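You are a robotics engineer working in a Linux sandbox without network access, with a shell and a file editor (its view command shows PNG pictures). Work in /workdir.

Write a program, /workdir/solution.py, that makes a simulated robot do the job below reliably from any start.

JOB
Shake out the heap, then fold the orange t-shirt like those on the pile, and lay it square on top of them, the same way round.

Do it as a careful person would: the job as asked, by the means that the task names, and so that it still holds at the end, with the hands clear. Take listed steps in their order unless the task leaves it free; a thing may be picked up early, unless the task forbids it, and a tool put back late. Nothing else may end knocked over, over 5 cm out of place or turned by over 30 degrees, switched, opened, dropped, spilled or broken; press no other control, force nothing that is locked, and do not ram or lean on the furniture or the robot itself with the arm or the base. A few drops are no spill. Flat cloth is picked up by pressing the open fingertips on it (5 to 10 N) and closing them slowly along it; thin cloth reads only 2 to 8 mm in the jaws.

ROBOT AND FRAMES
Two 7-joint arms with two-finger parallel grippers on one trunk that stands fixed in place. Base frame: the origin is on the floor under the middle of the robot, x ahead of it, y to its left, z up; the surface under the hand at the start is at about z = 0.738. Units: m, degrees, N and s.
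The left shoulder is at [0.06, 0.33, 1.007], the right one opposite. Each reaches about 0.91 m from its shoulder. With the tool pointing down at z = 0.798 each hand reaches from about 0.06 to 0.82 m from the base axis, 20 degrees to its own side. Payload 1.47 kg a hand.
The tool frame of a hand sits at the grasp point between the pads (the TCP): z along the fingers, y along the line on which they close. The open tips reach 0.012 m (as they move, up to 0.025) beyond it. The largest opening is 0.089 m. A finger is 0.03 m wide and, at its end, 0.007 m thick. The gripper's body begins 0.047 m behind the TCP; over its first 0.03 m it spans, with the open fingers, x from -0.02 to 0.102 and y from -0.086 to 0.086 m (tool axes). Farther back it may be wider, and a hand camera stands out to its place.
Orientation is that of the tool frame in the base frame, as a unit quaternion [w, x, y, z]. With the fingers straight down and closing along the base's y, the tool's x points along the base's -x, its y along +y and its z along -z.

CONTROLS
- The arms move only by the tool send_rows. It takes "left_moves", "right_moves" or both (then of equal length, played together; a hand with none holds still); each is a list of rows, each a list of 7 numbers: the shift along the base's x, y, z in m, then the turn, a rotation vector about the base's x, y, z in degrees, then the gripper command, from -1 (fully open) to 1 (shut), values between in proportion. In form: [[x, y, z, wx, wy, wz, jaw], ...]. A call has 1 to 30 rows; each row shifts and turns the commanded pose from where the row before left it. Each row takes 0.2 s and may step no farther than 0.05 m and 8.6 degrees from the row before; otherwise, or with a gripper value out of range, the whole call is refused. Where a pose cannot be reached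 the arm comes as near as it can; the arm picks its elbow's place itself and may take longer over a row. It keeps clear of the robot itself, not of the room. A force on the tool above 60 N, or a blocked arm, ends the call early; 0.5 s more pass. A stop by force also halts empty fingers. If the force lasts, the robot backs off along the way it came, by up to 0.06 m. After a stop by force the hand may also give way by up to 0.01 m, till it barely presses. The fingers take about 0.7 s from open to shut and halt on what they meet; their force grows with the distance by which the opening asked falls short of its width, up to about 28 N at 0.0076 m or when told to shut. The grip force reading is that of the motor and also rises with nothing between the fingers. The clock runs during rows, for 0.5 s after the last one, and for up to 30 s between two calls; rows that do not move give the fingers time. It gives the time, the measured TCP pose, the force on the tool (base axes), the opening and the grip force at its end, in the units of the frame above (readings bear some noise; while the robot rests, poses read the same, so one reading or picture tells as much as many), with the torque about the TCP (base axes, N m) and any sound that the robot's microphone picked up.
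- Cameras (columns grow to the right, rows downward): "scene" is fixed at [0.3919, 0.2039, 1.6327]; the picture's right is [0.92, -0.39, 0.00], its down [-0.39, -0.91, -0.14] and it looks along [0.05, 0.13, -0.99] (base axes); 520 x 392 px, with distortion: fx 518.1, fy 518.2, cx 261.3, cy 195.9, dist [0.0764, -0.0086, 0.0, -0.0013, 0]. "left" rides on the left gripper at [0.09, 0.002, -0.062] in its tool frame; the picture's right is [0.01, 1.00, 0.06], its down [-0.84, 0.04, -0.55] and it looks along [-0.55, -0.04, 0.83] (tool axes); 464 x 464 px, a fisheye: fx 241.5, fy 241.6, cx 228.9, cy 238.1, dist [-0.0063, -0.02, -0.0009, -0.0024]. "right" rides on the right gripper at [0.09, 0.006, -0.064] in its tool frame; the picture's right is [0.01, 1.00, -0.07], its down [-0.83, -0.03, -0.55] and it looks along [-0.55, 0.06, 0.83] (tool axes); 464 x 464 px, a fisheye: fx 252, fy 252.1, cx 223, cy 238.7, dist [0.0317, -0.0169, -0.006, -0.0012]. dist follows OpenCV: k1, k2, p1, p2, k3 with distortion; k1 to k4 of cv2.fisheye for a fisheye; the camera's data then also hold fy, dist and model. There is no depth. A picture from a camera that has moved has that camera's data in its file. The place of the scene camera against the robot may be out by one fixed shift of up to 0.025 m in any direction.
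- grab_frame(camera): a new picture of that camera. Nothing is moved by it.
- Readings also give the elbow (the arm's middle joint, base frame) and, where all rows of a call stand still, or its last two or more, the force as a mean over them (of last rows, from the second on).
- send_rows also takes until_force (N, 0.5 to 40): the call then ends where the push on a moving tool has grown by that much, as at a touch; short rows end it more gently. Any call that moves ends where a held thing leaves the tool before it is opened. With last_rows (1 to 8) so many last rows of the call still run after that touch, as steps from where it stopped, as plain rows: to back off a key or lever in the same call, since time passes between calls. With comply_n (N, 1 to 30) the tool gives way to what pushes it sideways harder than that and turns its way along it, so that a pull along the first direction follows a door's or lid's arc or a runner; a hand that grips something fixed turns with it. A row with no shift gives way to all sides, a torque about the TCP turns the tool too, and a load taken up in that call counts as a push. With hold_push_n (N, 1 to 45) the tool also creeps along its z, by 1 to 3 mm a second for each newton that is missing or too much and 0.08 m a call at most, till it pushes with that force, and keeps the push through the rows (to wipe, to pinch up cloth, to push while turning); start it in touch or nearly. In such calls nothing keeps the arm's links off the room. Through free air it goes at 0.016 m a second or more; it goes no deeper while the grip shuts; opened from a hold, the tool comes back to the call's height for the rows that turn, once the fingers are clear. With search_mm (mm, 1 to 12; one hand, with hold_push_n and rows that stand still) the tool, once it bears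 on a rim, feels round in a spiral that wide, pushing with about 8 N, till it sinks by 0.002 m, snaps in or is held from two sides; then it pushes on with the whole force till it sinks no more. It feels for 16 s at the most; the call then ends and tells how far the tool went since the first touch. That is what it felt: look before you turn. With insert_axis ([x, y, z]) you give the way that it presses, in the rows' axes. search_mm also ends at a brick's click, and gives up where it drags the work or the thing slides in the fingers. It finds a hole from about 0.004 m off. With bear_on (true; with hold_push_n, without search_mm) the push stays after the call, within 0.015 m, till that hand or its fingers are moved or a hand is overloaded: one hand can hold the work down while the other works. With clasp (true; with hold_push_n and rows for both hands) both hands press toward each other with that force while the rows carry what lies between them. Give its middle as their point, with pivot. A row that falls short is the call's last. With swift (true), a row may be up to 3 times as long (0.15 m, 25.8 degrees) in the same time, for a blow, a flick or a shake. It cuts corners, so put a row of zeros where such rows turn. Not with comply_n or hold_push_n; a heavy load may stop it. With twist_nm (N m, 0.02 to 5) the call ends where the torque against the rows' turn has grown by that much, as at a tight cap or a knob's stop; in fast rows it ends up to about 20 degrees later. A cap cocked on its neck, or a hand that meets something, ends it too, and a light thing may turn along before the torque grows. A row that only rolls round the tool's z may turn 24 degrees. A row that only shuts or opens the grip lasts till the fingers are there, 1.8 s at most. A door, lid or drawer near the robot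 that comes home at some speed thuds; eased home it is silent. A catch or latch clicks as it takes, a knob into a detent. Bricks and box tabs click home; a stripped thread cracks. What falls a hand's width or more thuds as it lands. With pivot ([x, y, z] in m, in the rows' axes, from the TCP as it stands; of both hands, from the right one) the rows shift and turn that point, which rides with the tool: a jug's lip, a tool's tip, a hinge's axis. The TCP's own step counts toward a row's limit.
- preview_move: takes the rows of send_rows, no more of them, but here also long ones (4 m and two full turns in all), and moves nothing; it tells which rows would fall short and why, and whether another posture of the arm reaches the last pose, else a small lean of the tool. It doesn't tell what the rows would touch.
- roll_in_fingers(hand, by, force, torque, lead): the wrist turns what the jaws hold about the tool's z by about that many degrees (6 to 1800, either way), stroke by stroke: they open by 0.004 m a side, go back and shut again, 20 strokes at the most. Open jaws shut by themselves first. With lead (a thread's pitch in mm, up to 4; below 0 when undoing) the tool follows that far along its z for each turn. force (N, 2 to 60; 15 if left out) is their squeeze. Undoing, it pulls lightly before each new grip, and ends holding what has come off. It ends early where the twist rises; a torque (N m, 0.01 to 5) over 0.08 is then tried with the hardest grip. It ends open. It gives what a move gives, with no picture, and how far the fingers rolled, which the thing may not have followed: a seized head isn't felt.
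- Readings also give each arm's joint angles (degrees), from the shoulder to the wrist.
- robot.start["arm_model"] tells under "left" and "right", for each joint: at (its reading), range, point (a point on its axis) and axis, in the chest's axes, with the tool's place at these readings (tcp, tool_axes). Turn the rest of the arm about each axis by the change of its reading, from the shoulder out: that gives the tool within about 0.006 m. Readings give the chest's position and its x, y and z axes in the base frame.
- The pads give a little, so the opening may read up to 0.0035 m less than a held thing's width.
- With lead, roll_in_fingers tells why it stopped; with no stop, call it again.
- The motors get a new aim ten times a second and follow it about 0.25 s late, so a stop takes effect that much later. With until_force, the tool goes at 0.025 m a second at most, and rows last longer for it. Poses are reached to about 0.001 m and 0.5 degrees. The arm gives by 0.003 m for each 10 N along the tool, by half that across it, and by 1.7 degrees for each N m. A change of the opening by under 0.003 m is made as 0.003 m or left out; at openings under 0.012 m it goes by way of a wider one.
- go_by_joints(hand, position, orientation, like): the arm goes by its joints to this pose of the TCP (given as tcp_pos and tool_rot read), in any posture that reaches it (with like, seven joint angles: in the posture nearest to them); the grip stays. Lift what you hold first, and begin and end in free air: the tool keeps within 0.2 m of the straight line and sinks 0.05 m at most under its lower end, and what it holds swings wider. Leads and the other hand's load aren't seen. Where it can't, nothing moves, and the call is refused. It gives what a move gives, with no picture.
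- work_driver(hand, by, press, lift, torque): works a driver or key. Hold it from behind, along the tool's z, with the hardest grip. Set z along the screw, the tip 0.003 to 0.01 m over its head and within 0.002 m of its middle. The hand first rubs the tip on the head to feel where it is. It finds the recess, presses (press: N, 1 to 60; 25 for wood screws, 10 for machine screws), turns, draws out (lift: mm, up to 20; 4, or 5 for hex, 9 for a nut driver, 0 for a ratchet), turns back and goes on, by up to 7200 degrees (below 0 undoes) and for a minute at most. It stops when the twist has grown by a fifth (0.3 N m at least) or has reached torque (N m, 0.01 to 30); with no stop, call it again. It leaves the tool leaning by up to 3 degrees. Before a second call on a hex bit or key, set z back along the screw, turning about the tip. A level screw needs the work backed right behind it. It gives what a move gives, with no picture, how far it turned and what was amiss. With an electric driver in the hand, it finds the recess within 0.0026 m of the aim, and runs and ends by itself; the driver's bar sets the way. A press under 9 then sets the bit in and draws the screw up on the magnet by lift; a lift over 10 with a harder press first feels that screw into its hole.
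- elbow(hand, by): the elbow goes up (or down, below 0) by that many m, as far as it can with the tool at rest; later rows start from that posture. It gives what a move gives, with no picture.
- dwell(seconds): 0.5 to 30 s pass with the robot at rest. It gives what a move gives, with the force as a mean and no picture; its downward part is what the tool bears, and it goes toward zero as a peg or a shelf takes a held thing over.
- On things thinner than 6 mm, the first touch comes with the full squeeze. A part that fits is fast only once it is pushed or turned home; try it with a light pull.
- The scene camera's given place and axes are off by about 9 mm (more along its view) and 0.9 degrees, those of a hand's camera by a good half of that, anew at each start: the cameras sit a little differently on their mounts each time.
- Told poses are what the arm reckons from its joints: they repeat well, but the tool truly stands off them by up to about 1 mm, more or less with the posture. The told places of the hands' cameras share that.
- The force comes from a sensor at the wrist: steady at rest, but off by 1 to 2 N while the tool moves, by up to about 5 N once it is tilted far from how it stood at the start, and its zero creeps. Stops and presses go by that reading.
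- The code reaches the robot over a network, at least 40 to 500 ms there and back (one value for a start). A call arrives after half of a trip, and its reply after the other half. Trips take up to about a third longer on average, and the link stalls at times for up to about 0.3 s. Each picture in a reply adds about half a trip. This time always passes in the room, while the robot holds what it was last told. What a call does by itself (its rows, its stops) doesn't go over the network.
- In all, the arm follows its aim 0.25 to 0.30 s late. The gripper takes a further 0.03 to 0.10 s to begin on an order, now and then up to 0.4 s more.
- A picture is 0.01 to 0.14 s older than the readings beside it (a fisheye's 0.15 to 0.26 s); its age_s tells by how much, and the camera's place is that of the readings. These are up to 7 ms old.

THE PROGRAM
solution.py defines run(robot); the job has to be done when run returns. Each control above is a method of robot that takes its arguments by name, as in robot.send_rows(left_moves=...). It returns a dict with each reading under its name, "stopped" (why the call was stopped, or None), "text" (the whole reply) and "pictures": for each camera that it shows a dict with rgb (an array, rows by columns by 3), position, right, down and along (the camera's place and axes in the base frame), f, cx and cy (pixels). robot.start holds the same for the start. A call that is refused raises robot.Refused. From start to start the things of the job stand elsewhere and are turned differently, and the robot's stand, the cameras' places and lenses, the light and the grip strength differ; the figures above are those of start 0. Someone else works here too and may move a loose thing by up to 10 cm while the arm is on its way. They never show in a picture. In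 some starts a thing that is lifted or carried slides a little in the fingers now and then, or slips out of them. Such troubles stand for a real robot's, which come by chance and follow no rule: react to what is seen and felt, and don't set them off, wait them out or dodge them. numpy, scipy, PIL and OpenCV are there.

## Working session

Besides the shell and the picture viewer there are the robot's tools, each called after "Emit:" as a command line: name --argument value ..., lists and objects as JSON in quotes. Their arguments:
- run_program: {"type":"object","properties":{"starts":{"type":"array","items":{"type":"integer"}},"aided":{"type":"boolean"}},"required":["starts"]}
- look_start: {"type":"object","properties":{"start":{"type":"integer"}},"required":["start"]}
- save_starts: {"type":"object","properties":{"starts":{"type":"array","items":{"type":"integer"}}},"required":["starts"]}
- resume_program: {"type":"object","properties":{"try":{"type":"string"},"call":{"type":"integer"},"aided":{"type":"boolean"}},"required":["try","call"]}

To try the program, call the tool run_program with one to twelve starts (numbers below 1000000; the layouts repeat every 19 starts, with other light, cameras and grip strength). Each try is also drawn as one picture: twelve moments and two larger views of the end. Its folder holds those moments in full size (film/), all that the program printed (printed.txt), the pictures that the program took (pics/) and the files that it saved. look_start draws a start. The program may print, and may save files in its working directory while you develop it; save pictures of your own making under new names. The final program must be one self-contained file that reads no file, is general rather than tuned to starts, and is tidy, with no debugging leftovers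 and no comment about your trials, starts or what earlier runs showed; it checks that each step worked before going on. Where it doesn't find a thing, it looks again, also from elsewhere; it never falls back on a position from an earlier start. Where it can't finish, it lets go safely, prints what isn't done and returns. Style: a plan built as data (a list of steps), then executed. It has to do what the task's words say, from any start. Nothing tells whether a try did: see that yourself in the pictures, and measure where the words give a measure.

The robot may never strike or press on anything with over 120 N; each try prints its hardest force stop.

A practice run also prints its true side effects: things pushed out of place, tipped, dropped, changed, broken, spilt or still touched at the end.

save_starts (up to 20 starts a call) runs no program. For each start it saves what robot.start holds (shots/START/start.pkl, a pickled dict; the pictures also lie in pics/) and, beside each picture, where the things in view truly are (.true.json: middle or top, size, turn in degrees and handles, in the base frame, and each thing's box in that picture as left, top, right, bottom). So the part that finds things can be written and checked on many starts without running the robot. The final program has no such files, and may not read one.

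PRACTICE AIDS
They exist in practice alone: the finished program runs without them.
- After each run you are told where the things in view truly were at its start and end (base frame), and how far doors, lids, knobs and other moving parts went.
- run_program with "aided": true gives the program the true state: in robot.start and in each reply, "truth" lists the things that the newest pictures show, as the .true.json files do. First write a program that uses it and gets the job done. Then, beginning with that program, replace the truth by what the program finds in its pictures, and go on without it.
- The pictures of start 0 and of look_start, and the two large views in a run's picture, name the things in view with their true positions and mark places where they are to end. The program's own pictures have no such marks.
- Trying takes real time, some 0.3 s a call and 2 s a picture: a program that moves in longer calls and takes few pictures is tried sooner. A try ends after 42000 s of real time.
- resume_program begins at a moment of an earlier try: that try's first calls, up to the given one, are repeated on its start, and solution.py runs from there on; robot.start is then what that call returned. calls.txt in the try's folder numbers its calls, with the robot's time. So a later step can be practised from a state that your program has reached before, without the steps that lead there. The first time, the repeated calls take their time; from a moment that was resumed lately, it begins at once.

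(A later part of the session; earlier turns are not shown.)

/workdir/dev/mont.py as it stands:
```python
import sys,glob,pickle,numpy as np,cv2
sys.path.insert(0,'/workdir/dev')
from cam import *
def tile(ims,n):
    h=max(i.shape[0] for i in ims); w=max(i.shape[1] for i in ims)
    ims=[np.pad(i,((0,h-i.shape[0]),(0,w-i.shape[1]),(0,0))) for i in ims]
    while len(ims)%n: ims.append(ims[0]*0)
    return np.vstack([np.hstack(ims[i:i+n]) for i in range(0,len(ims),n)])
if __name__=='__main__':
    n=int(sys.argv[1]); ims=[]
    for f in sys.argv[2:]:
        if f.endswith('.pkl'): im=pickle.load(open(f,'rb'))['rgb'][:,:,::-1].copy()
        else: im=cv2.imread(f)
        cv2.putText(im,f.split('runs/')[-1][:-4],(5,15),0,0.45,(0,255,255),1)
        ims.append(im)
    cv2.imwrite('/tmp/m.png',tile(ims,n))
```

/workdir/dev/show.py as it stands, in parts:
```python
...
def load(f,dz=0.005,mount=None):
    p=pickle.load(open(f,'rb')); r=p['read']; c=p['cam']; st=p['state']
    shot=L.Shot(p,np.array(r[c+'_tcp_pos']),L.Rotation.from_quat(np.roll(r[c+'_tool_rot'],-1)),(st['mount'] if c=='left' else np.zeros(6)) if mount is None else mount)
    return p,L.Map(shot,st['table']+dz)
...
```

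View /tmp/m.png

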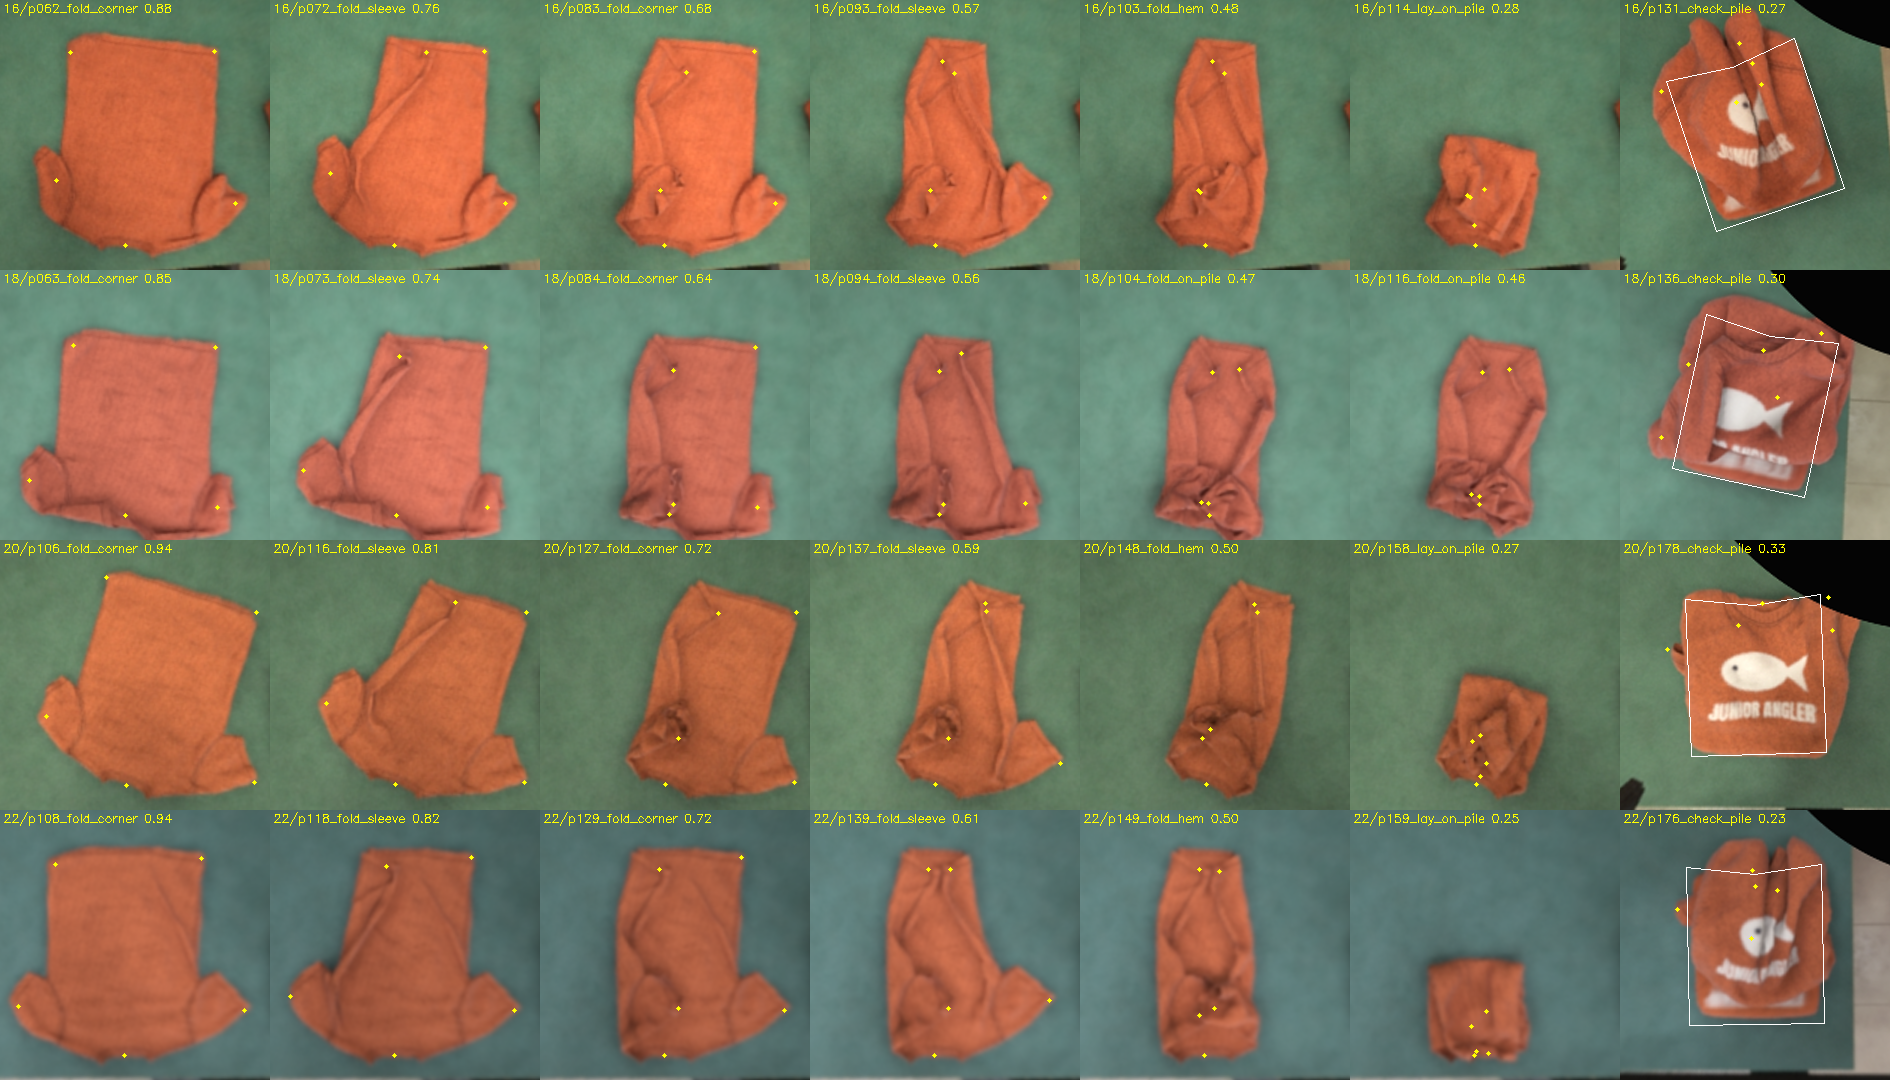

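```bash
cd /workdir && cat > dev/raw.py <<'E'
"""raw.py N k files"""
import sys,pickle,cv2
sys.path.insert(0,'/workdir/dev')
from mont import tile
ims=[]; k=float(sys.argv[2])
for f in sys.argv[3:]:
    p=pickle.load(open(f,'rb')); im=p['rgb'][...,::-1]
    im=cv2.resize(im,(400,300)) if p['cam']=='scene' else im[:300,32:432]
    im=cv2.resize(im,None,fx=k,fy=k,interpolation=cv2.INTER_CUBIC); cv2.putText(im,f.split('start')[-1][:-4],(3,12),0,0.45,(0,255,255),1); ims.append(im)
cv2.imwrite('/tmp/m.png',tile(ims,int(sys.argv[1])))
E
python3 dev/raw.py 5 0.95 $(ls runs/009_start22/p*_r.pkl | sed -n '2,11p') $(ls runs/009_start20/p*.pkl | tail -5) $(ls runs/009_start18/p*.pkl | tail -7 | sed -n '1,4p;7p'); grep -h TRUTH runs/009_start{18,20}/log.txt | grep -v look | cut -c1-190
```

```text
   TRUTH carried open 0.12 own [[0.523, 0.075, 0.756], [0.563, -0.113, 0.783], [0.58, -0.064, 1.08], [0.601, 0.047, 0.952]] neck [0.574, -0.037, 1.157] top 1.173
   TRUTH half open 0.34 own [[0.519, 0.067, 0.747], [0.562, -0.11, 0.782], [0.395, -0.021, 0.864], [0.425, 0.101, 0.751]] neck [0.392, 0.004, 0.933] top 0.957
   TRUTH final open 0.3 own [[0.52, 0.067, 0.747], [0.562, -0.11, 0.781], [0.477, -0.052, 0.799], [0.423, 0.103, 0.749]] neck [0.539, -0.033, 0.805] top 0.834
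   TRUTH carried open 0.12 own [[0.52, 0.234, 0.819], [0.517, 0.016, 0.833], [0.549, 0.061, 0.795], [0.553, 0.164, 0.837]] neck [0.541, 0.148, 0.791] top 1.016
   TRUTH laid open 0.31 own [[0.469, 0.264, 0.78], [0.496, 0.044, 0.751], [0.541, 0.055, 0.773], [0.498, 0.17, 0.806]] neck [0.536, 0.142, 0.792] top 0.825
   TRUTH final open 0.33 own [[0.471, 0.263, 0.778], [0.496, 0.043, 0.751], [0.54, 0.048, 0.77], [0.503, 0.168, 0.803]] neck [0.533, 0.137, 0.791] top 0.827
```

View /tmp/m.png

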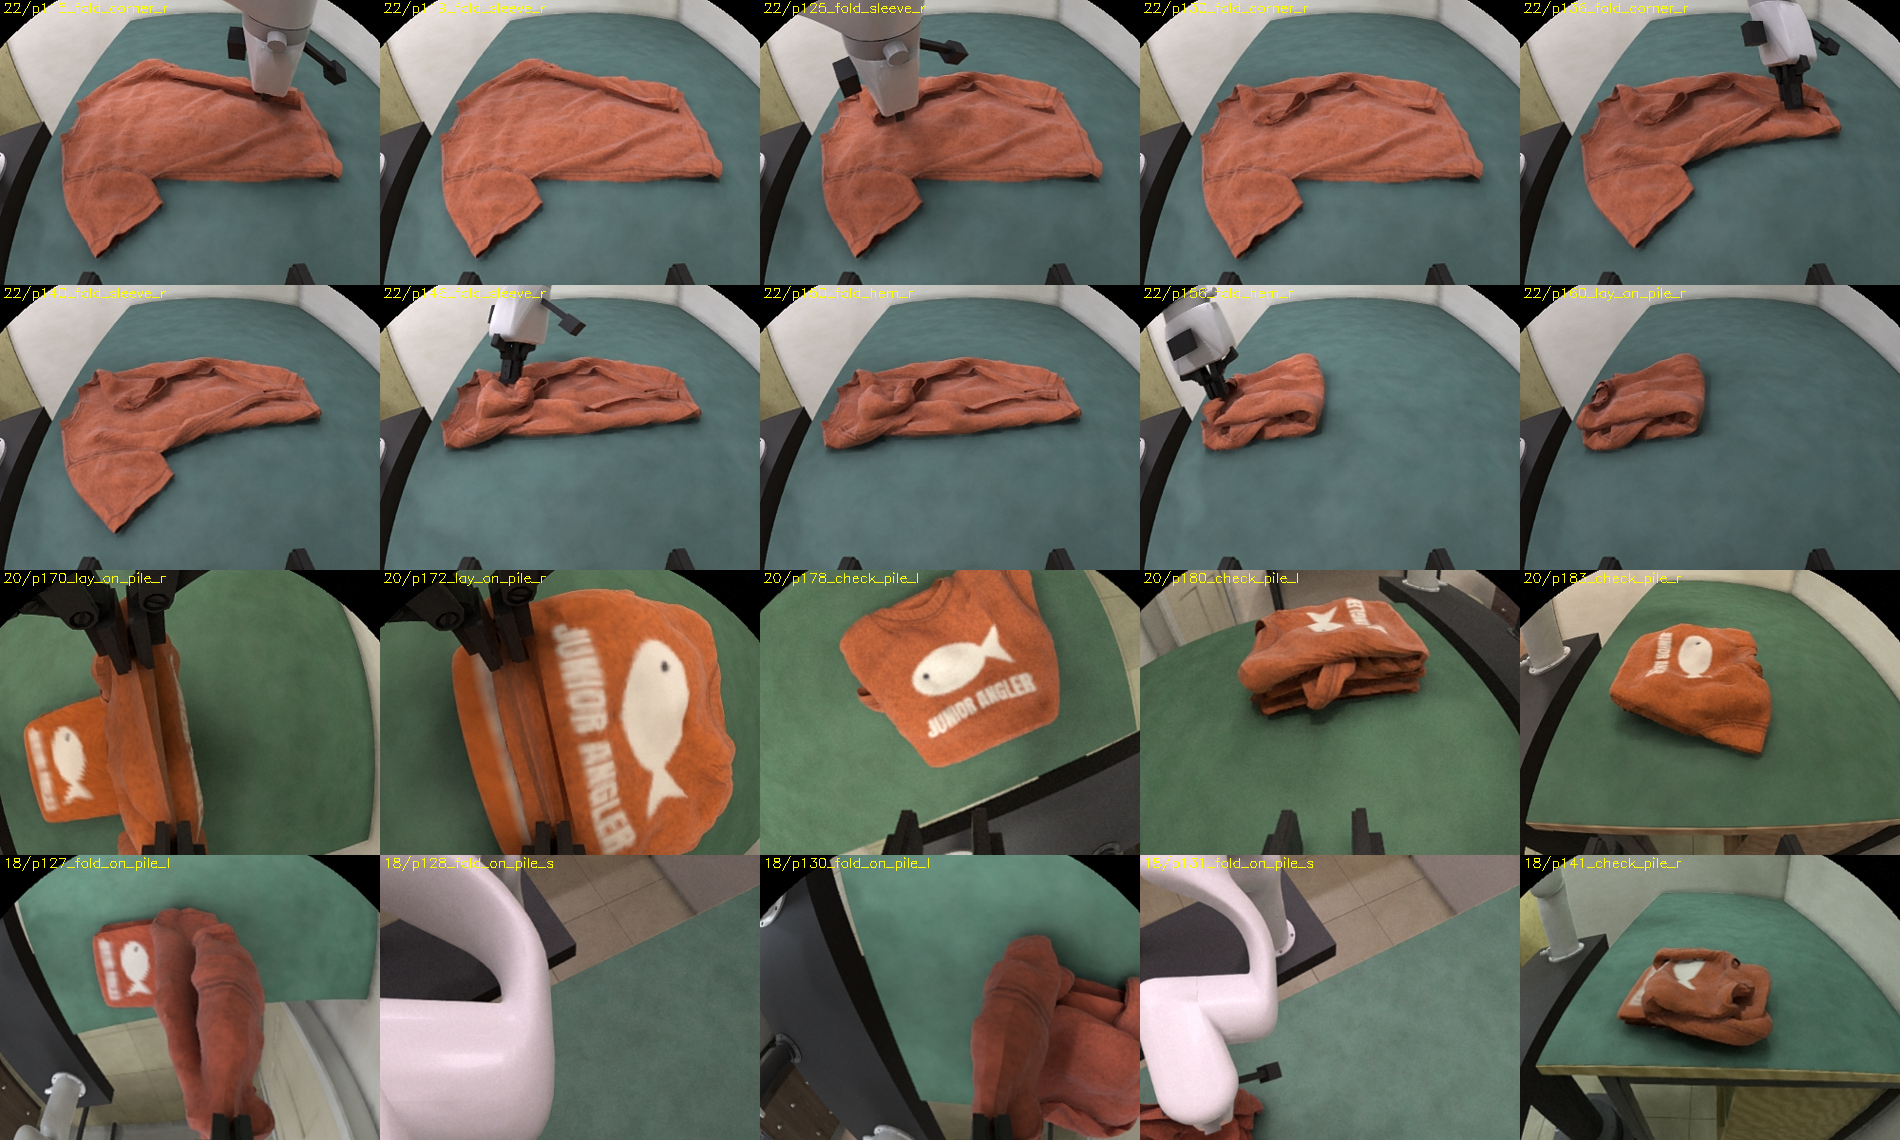

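```bash
cd /workdir && python3 - <<'E'
import pickle,glob,cv2,numpy as np,sys
sys.path.insert(0,'dev')
from mont import tile
ims=[]
for n in (0,10):
    fs=sorted(glob.glob(f'runs/006_start{n}/p*lay_on*'))[1:]+sorted(glob.glob(f'runs/006_start{n}/p*fold_in*'))[1:2]+sorted(glob.glob(f'runs/006_start{n}/p*fold_hem*'))[1:2]
    for f in fs: ims.append(cv2.resize(pickle.load(open(f,'rb'))['rgb'][100:400,82:382,::-1],None,fx=1.5,fy=1.5,interpolation=cv2.INTER_CUBIC))
cv2.imwrite('/tmp/m.png',tile(ims,4))
E
grep -E 'fold_|lay_on' runs/009_start22/log.txt | grep -E 'pinch|carry' | sed -E 's/ q\[.*//; s/stopped in row ([0-9]+).*the +l:/stop\1 l:/' | cut -c1-150 | head -42
```

```text
[110] fold_corner/turn_over/pinch real 1 t=206.0  l:[0.5974, 0.5774, 0.9023] F[-0.1, 0.2, 2.1] w0.0348
[111] fold_corner/turn_over/pinch real 5 t=207.3  l:[0.5962, 0.5762, 0.7693] F[-0.3, 0.0, -0.4] w0.0348
[112] fold_corner/turn_over/pinch real 18 t=208.8 stopped in row 4 (left hand): the force on the tool changed by as much as was asked; the c l:[0.5965
[113] fold_corner/turn_over/pinch real 27 t=210.6  l:[0.597, 0.5618, 0.7591] F[-0.4, 2.0, 5.2] w0.0023
[114] fold_corner/turn_over/carry real 41 t=212.9  l:[0.5739, 0.4452, 0.7748] F[0.0, 0.3, -1.0] w0.0023
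[116] fold_corner/turn_over/carry real 24 t=215.0  l:[0.5633, 0.4075, 0.8716] F[0.1, -0.1, -1.1] w0.0284
[120] fold_sleeve/turn_over/pinch real 1 t=218.4  l:[0.3961, 0.6252, 0.8994] F[0.2, 0.5, 1.5] w0.0351
[121] fold_sleeve/turn_over/pinch real 10 t=219.8  l:[0.3966, 0.6249, 0.7697] F[-0.2, 0.0, 0.0] w0.0351
[122] fold_sleeve/turn_over/pinch real 25 t=221.2 stopped in row 4 (left hand): the force on the tool changed by as much as was asked; the c l:[0.3962
[123] fold_sleeve/turn_over/pinch real 35 t=223.0  l:[0.3839, 0.6153, 0.76] F[0.9, 0.7, 4.8] w0.0032
[124] fold_sleeve/turn_over/carry real 69 t=226.4  l:[0.3615, 0.407, 0.775] F[0.1, 1.1, -0.8] w0.0032
[126] fold_sleeve/turn_over/carry real 28 t=228.5  l:[0.3814, 0.3719, 0.8723] F[0.4, 0.9, -0.3] w0.0281
[131] fold_corner/turn_over/pinch real 1 t=233.8  l:[0.5952, 0.2875, 0.8964] F[0.2, -1.3, -1.0] w0.0351
[132] fold_corner/turn_over/pinch real 6 t=235.1  l:[0.5953, 0.2898, 0.7691] F[-0.2, 0.3, 0.1] w0.0351
[133] fold_corner/turn_over/pinch real 15 t=236.5 stopped in row 4 (left hand): the force on the tool changed by as much as was asked; the c l:[0.5968
[134] fold_corner/turn_over/pinch real 35 t=238.9  l:[0.597, 0.3055, 0.7591] F[-0.5, -2.0, 5.3] w0.0032
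[135] fold_corner/turn_over/carry real 37 t=241.2  l:[0.5744, 0.4178, 0.7755] F[-0.5, -0.8, 1.0] w0.0032
[137] fold_corner/turn_over/carry real 21 t=243.3  l:[0.5648, 0.4555, 0.8718] F[-0.1, -1.1, 1.3] w0.0281
[141] fold_sleeve/turn_over/pinch real 1 t=247.0  l:[0.3879, 0.227, 0.8983] F[-0.2, 0.2, 0.3] w0.0351
[142] fold_sleeve/turn_over/pinch real 1 t=248.2  l:[0.3883, 0.226, 0.7692] F[0.2, 0.2, 0.0] w0.0351
[143] fold_sleeve/turn_over/pinch real 22 t=249.6 stopped in row 4 (left hand): the force on the tool changed by as much as was asked; the c l:[0.3886
[144] fold_sleeve/turn_over/pinch real 33 t=251.4  l:[0.3787, 0.2384, 0.7593] F[1.1, -1.5, 4.7] w0.0023
[145] fold_sleeve/turn_over/carry real 50 t=254.2  l:[0.3603, 0.4573, 0.7836] F[-0.2, 0.1, 1.0] w0.0023
[147] fold_sleeve/turn_over/carry real 22 t=256.2  l:[0.3809, 0.4921, 0.8802] F[-0.2, -0.1, 1.2] w0.0284
[151] fold_hem/turn_over/pinch real 1 t=259.9  l:[0.646, 0.4325, 0.8975] F[-0.2, 0.5, 0.2] w0.0505
[152] fold_hem/turn_over/pinch real 4 t=261.1  l:[0.6466, 0.4332, 0.7787] F[0.3, -0.1, 0.4] w0.0505
[153] fold_hem/turn_over/pinch real 24 t=262.9 stopped in row 4 (left hand): the force on the tool changed by as much as was asked; the c l:[0.6455, 0
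[154] fold_hem/turn_over/pinch real 35 t=264.9  l:[0.6216, 0.4323, 0.7616] F[1.0, -0.6, 5.5] w0.0052
[155] fold_hem/turn_over/carry real 74 t=268.3  l:[0.2687, 0.4251, 0.785] F[0.1, -0.4, 0.2] w0.0049
[157] fold_hem/turn_over/carry real 30 t=270.4  l:[0.2305, 0.4262, 0.8827] F[0.0, -0.4, 0.1] w0.0275
[163] lay_on_pile/pinch real 1 t=278.2  l:[0.4329, 0.432, 0.8977] F[-0.1, 0.1, 0.1] w0.0447
[164] lay_on_pile/pinch real 1 t=279.4  l:[0.4329, 0.4318, 0.7904] F[-0.1, 0.2, -0.4] w0.0447
[165] lay_on_pile/pinch real 29 t=281.6 stopped in row 4 (left hand): the force on the tool changed by as much as was asked; the c l:[0.4325, 0.4311, 
[166] lay_on_pile/pinch real 54 t=283.9  l:[0.412, 0.4293, 0.7615] F[1.6, -0.2, 4.4] w0.0064
[167] lay_on_pile/pinch real 20 t=284.7  l:[0.412, 0.4293, 0.7615] F[1.6, -0.2, 4.5] w0.0064
[168] lay_on_pile/take_along/carry real 108 t=289.2  l:[0.5178, 0.0346, 0.991] F[-0.3, 0.2, -0.7] w0.0061
[170] lay_on_pile/take_along/carry real 175 t=291.9  l:[0.3174, 0.0306, 0.8111] F[-0.1, -1.4, 0.0] w0.0049
[172] lay_on_pile/carry real 52 t=294.0  l:[0.2765, 0.0302, 0.905] F[-0.3, -1.5, 0.0] w0.0281
```

View /tmp/m.png

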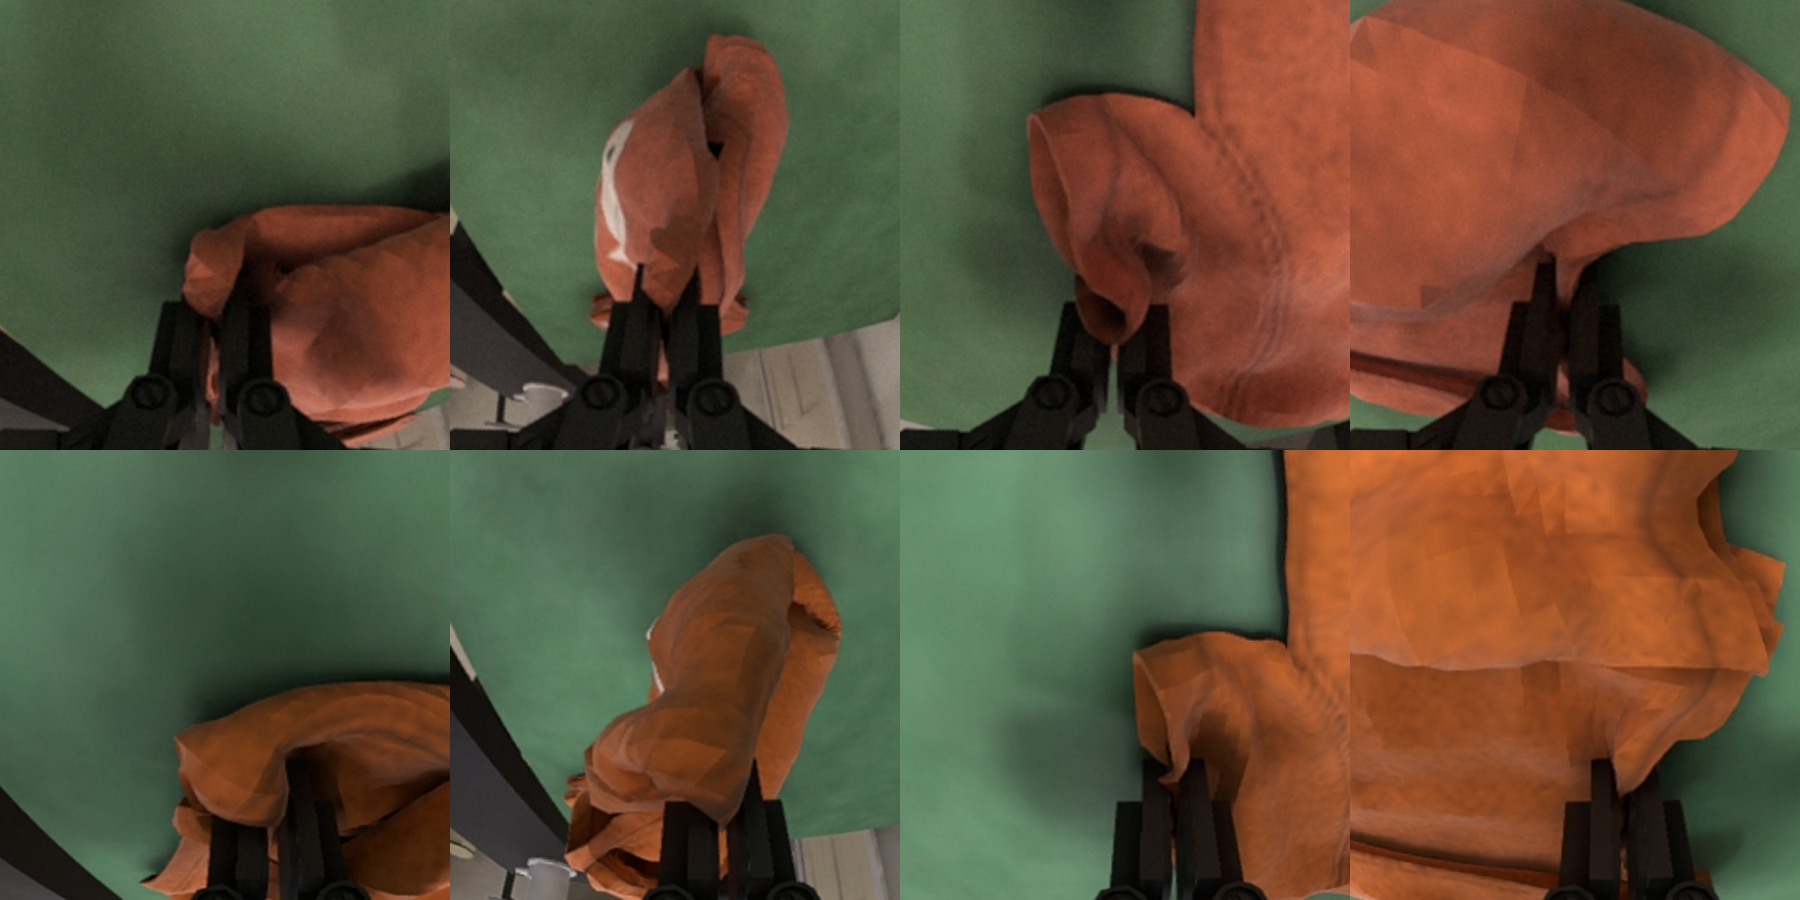

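```bash
cd /workdir && cat > dev/t_len.py <<'E'
import re,sys,glob,numpy as np
R=[]
for run in sys.argv[1:]:
  for d in sorted(glob.glob(f'runs/{run}_start*')):
    parts=open(d+'/log.txt').read().split('TRUTH look')[1:]
    for a,b in zip(parts,parts[1:]):
        m=re.search(r'length (\S+)',a)
        if not m: continue
        own=np.array(eval(re.search(r'own (\[\[.*?\]\])',a)[1])); tip=re.search(r'STATE area (\S+) fit (?:None|\((\S+),)',b)
        lost=bool(re.search(r'shake_open.* w0.0 ',a)); did='shake_open' in a
        o=np.argsort(own[:,1]); R.append((float(m[1]),'-' if not did else 'L' if lost else 'K' if float(tip[1])>0.575 else 'x','hs'[o[0]//2]))
R.sort(); print(' '.join(f'{r[0]*1e3:.0f}{r[1]}' for r in R))
E
python3 dev/t_len.py 006; python3 dev/t_len.py 009; python3 dev/show.py 5 "opts='t',box=(0.72,0.22,0.95,0.2),k=1" runs/009_start21/p{034,056,069,077,091,099,112,121,134,142}_spread_l.pkl runs/009_start13/p{110,124,133,147,155}_spread_l.pkl
```

```text
308- 350- 417- 419- 423- 424- 428- 436- 444- 463K 475K 475x 477K 480K 480K 482K 482K 484K 486x 487K 488x 492x 495K 496K 498K 500K 501K 501K 501K 502K 502K 503K 503x 504K 504x 504x 504K 506K 506K 506K 506K 507K 507K 507K 508K 509K 509K 509K 509K 509K 509K 509K 510K 511K 511K 511K 513x 514K 515K 515x 515x 516K 517K 517K 518K 519K 520K 522K 522K 524K 524K 524K 525K 526K 528K 528K 529K 530K 531K 537K
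340- 369- 387- 394- 399- 401- 402- 404- 406- 414- 415- 424- 425- 431- 431- 434- 438- 446- 452- 452- 455- 460K 464x 465K 468x 469x 471K 473x 474K 475K 475L 476K 477x 477x 478K 478K 480x 480K 483L 483L 484L 484x 485K 486x 486K 487K 488K 488L 488K 491x 493K 494K 496L 496K 501K 501x 502K 502L 504K 505K 506K 507x 510K 512K 512K 513K 518K 520K 522K 522L 522K 523L
```

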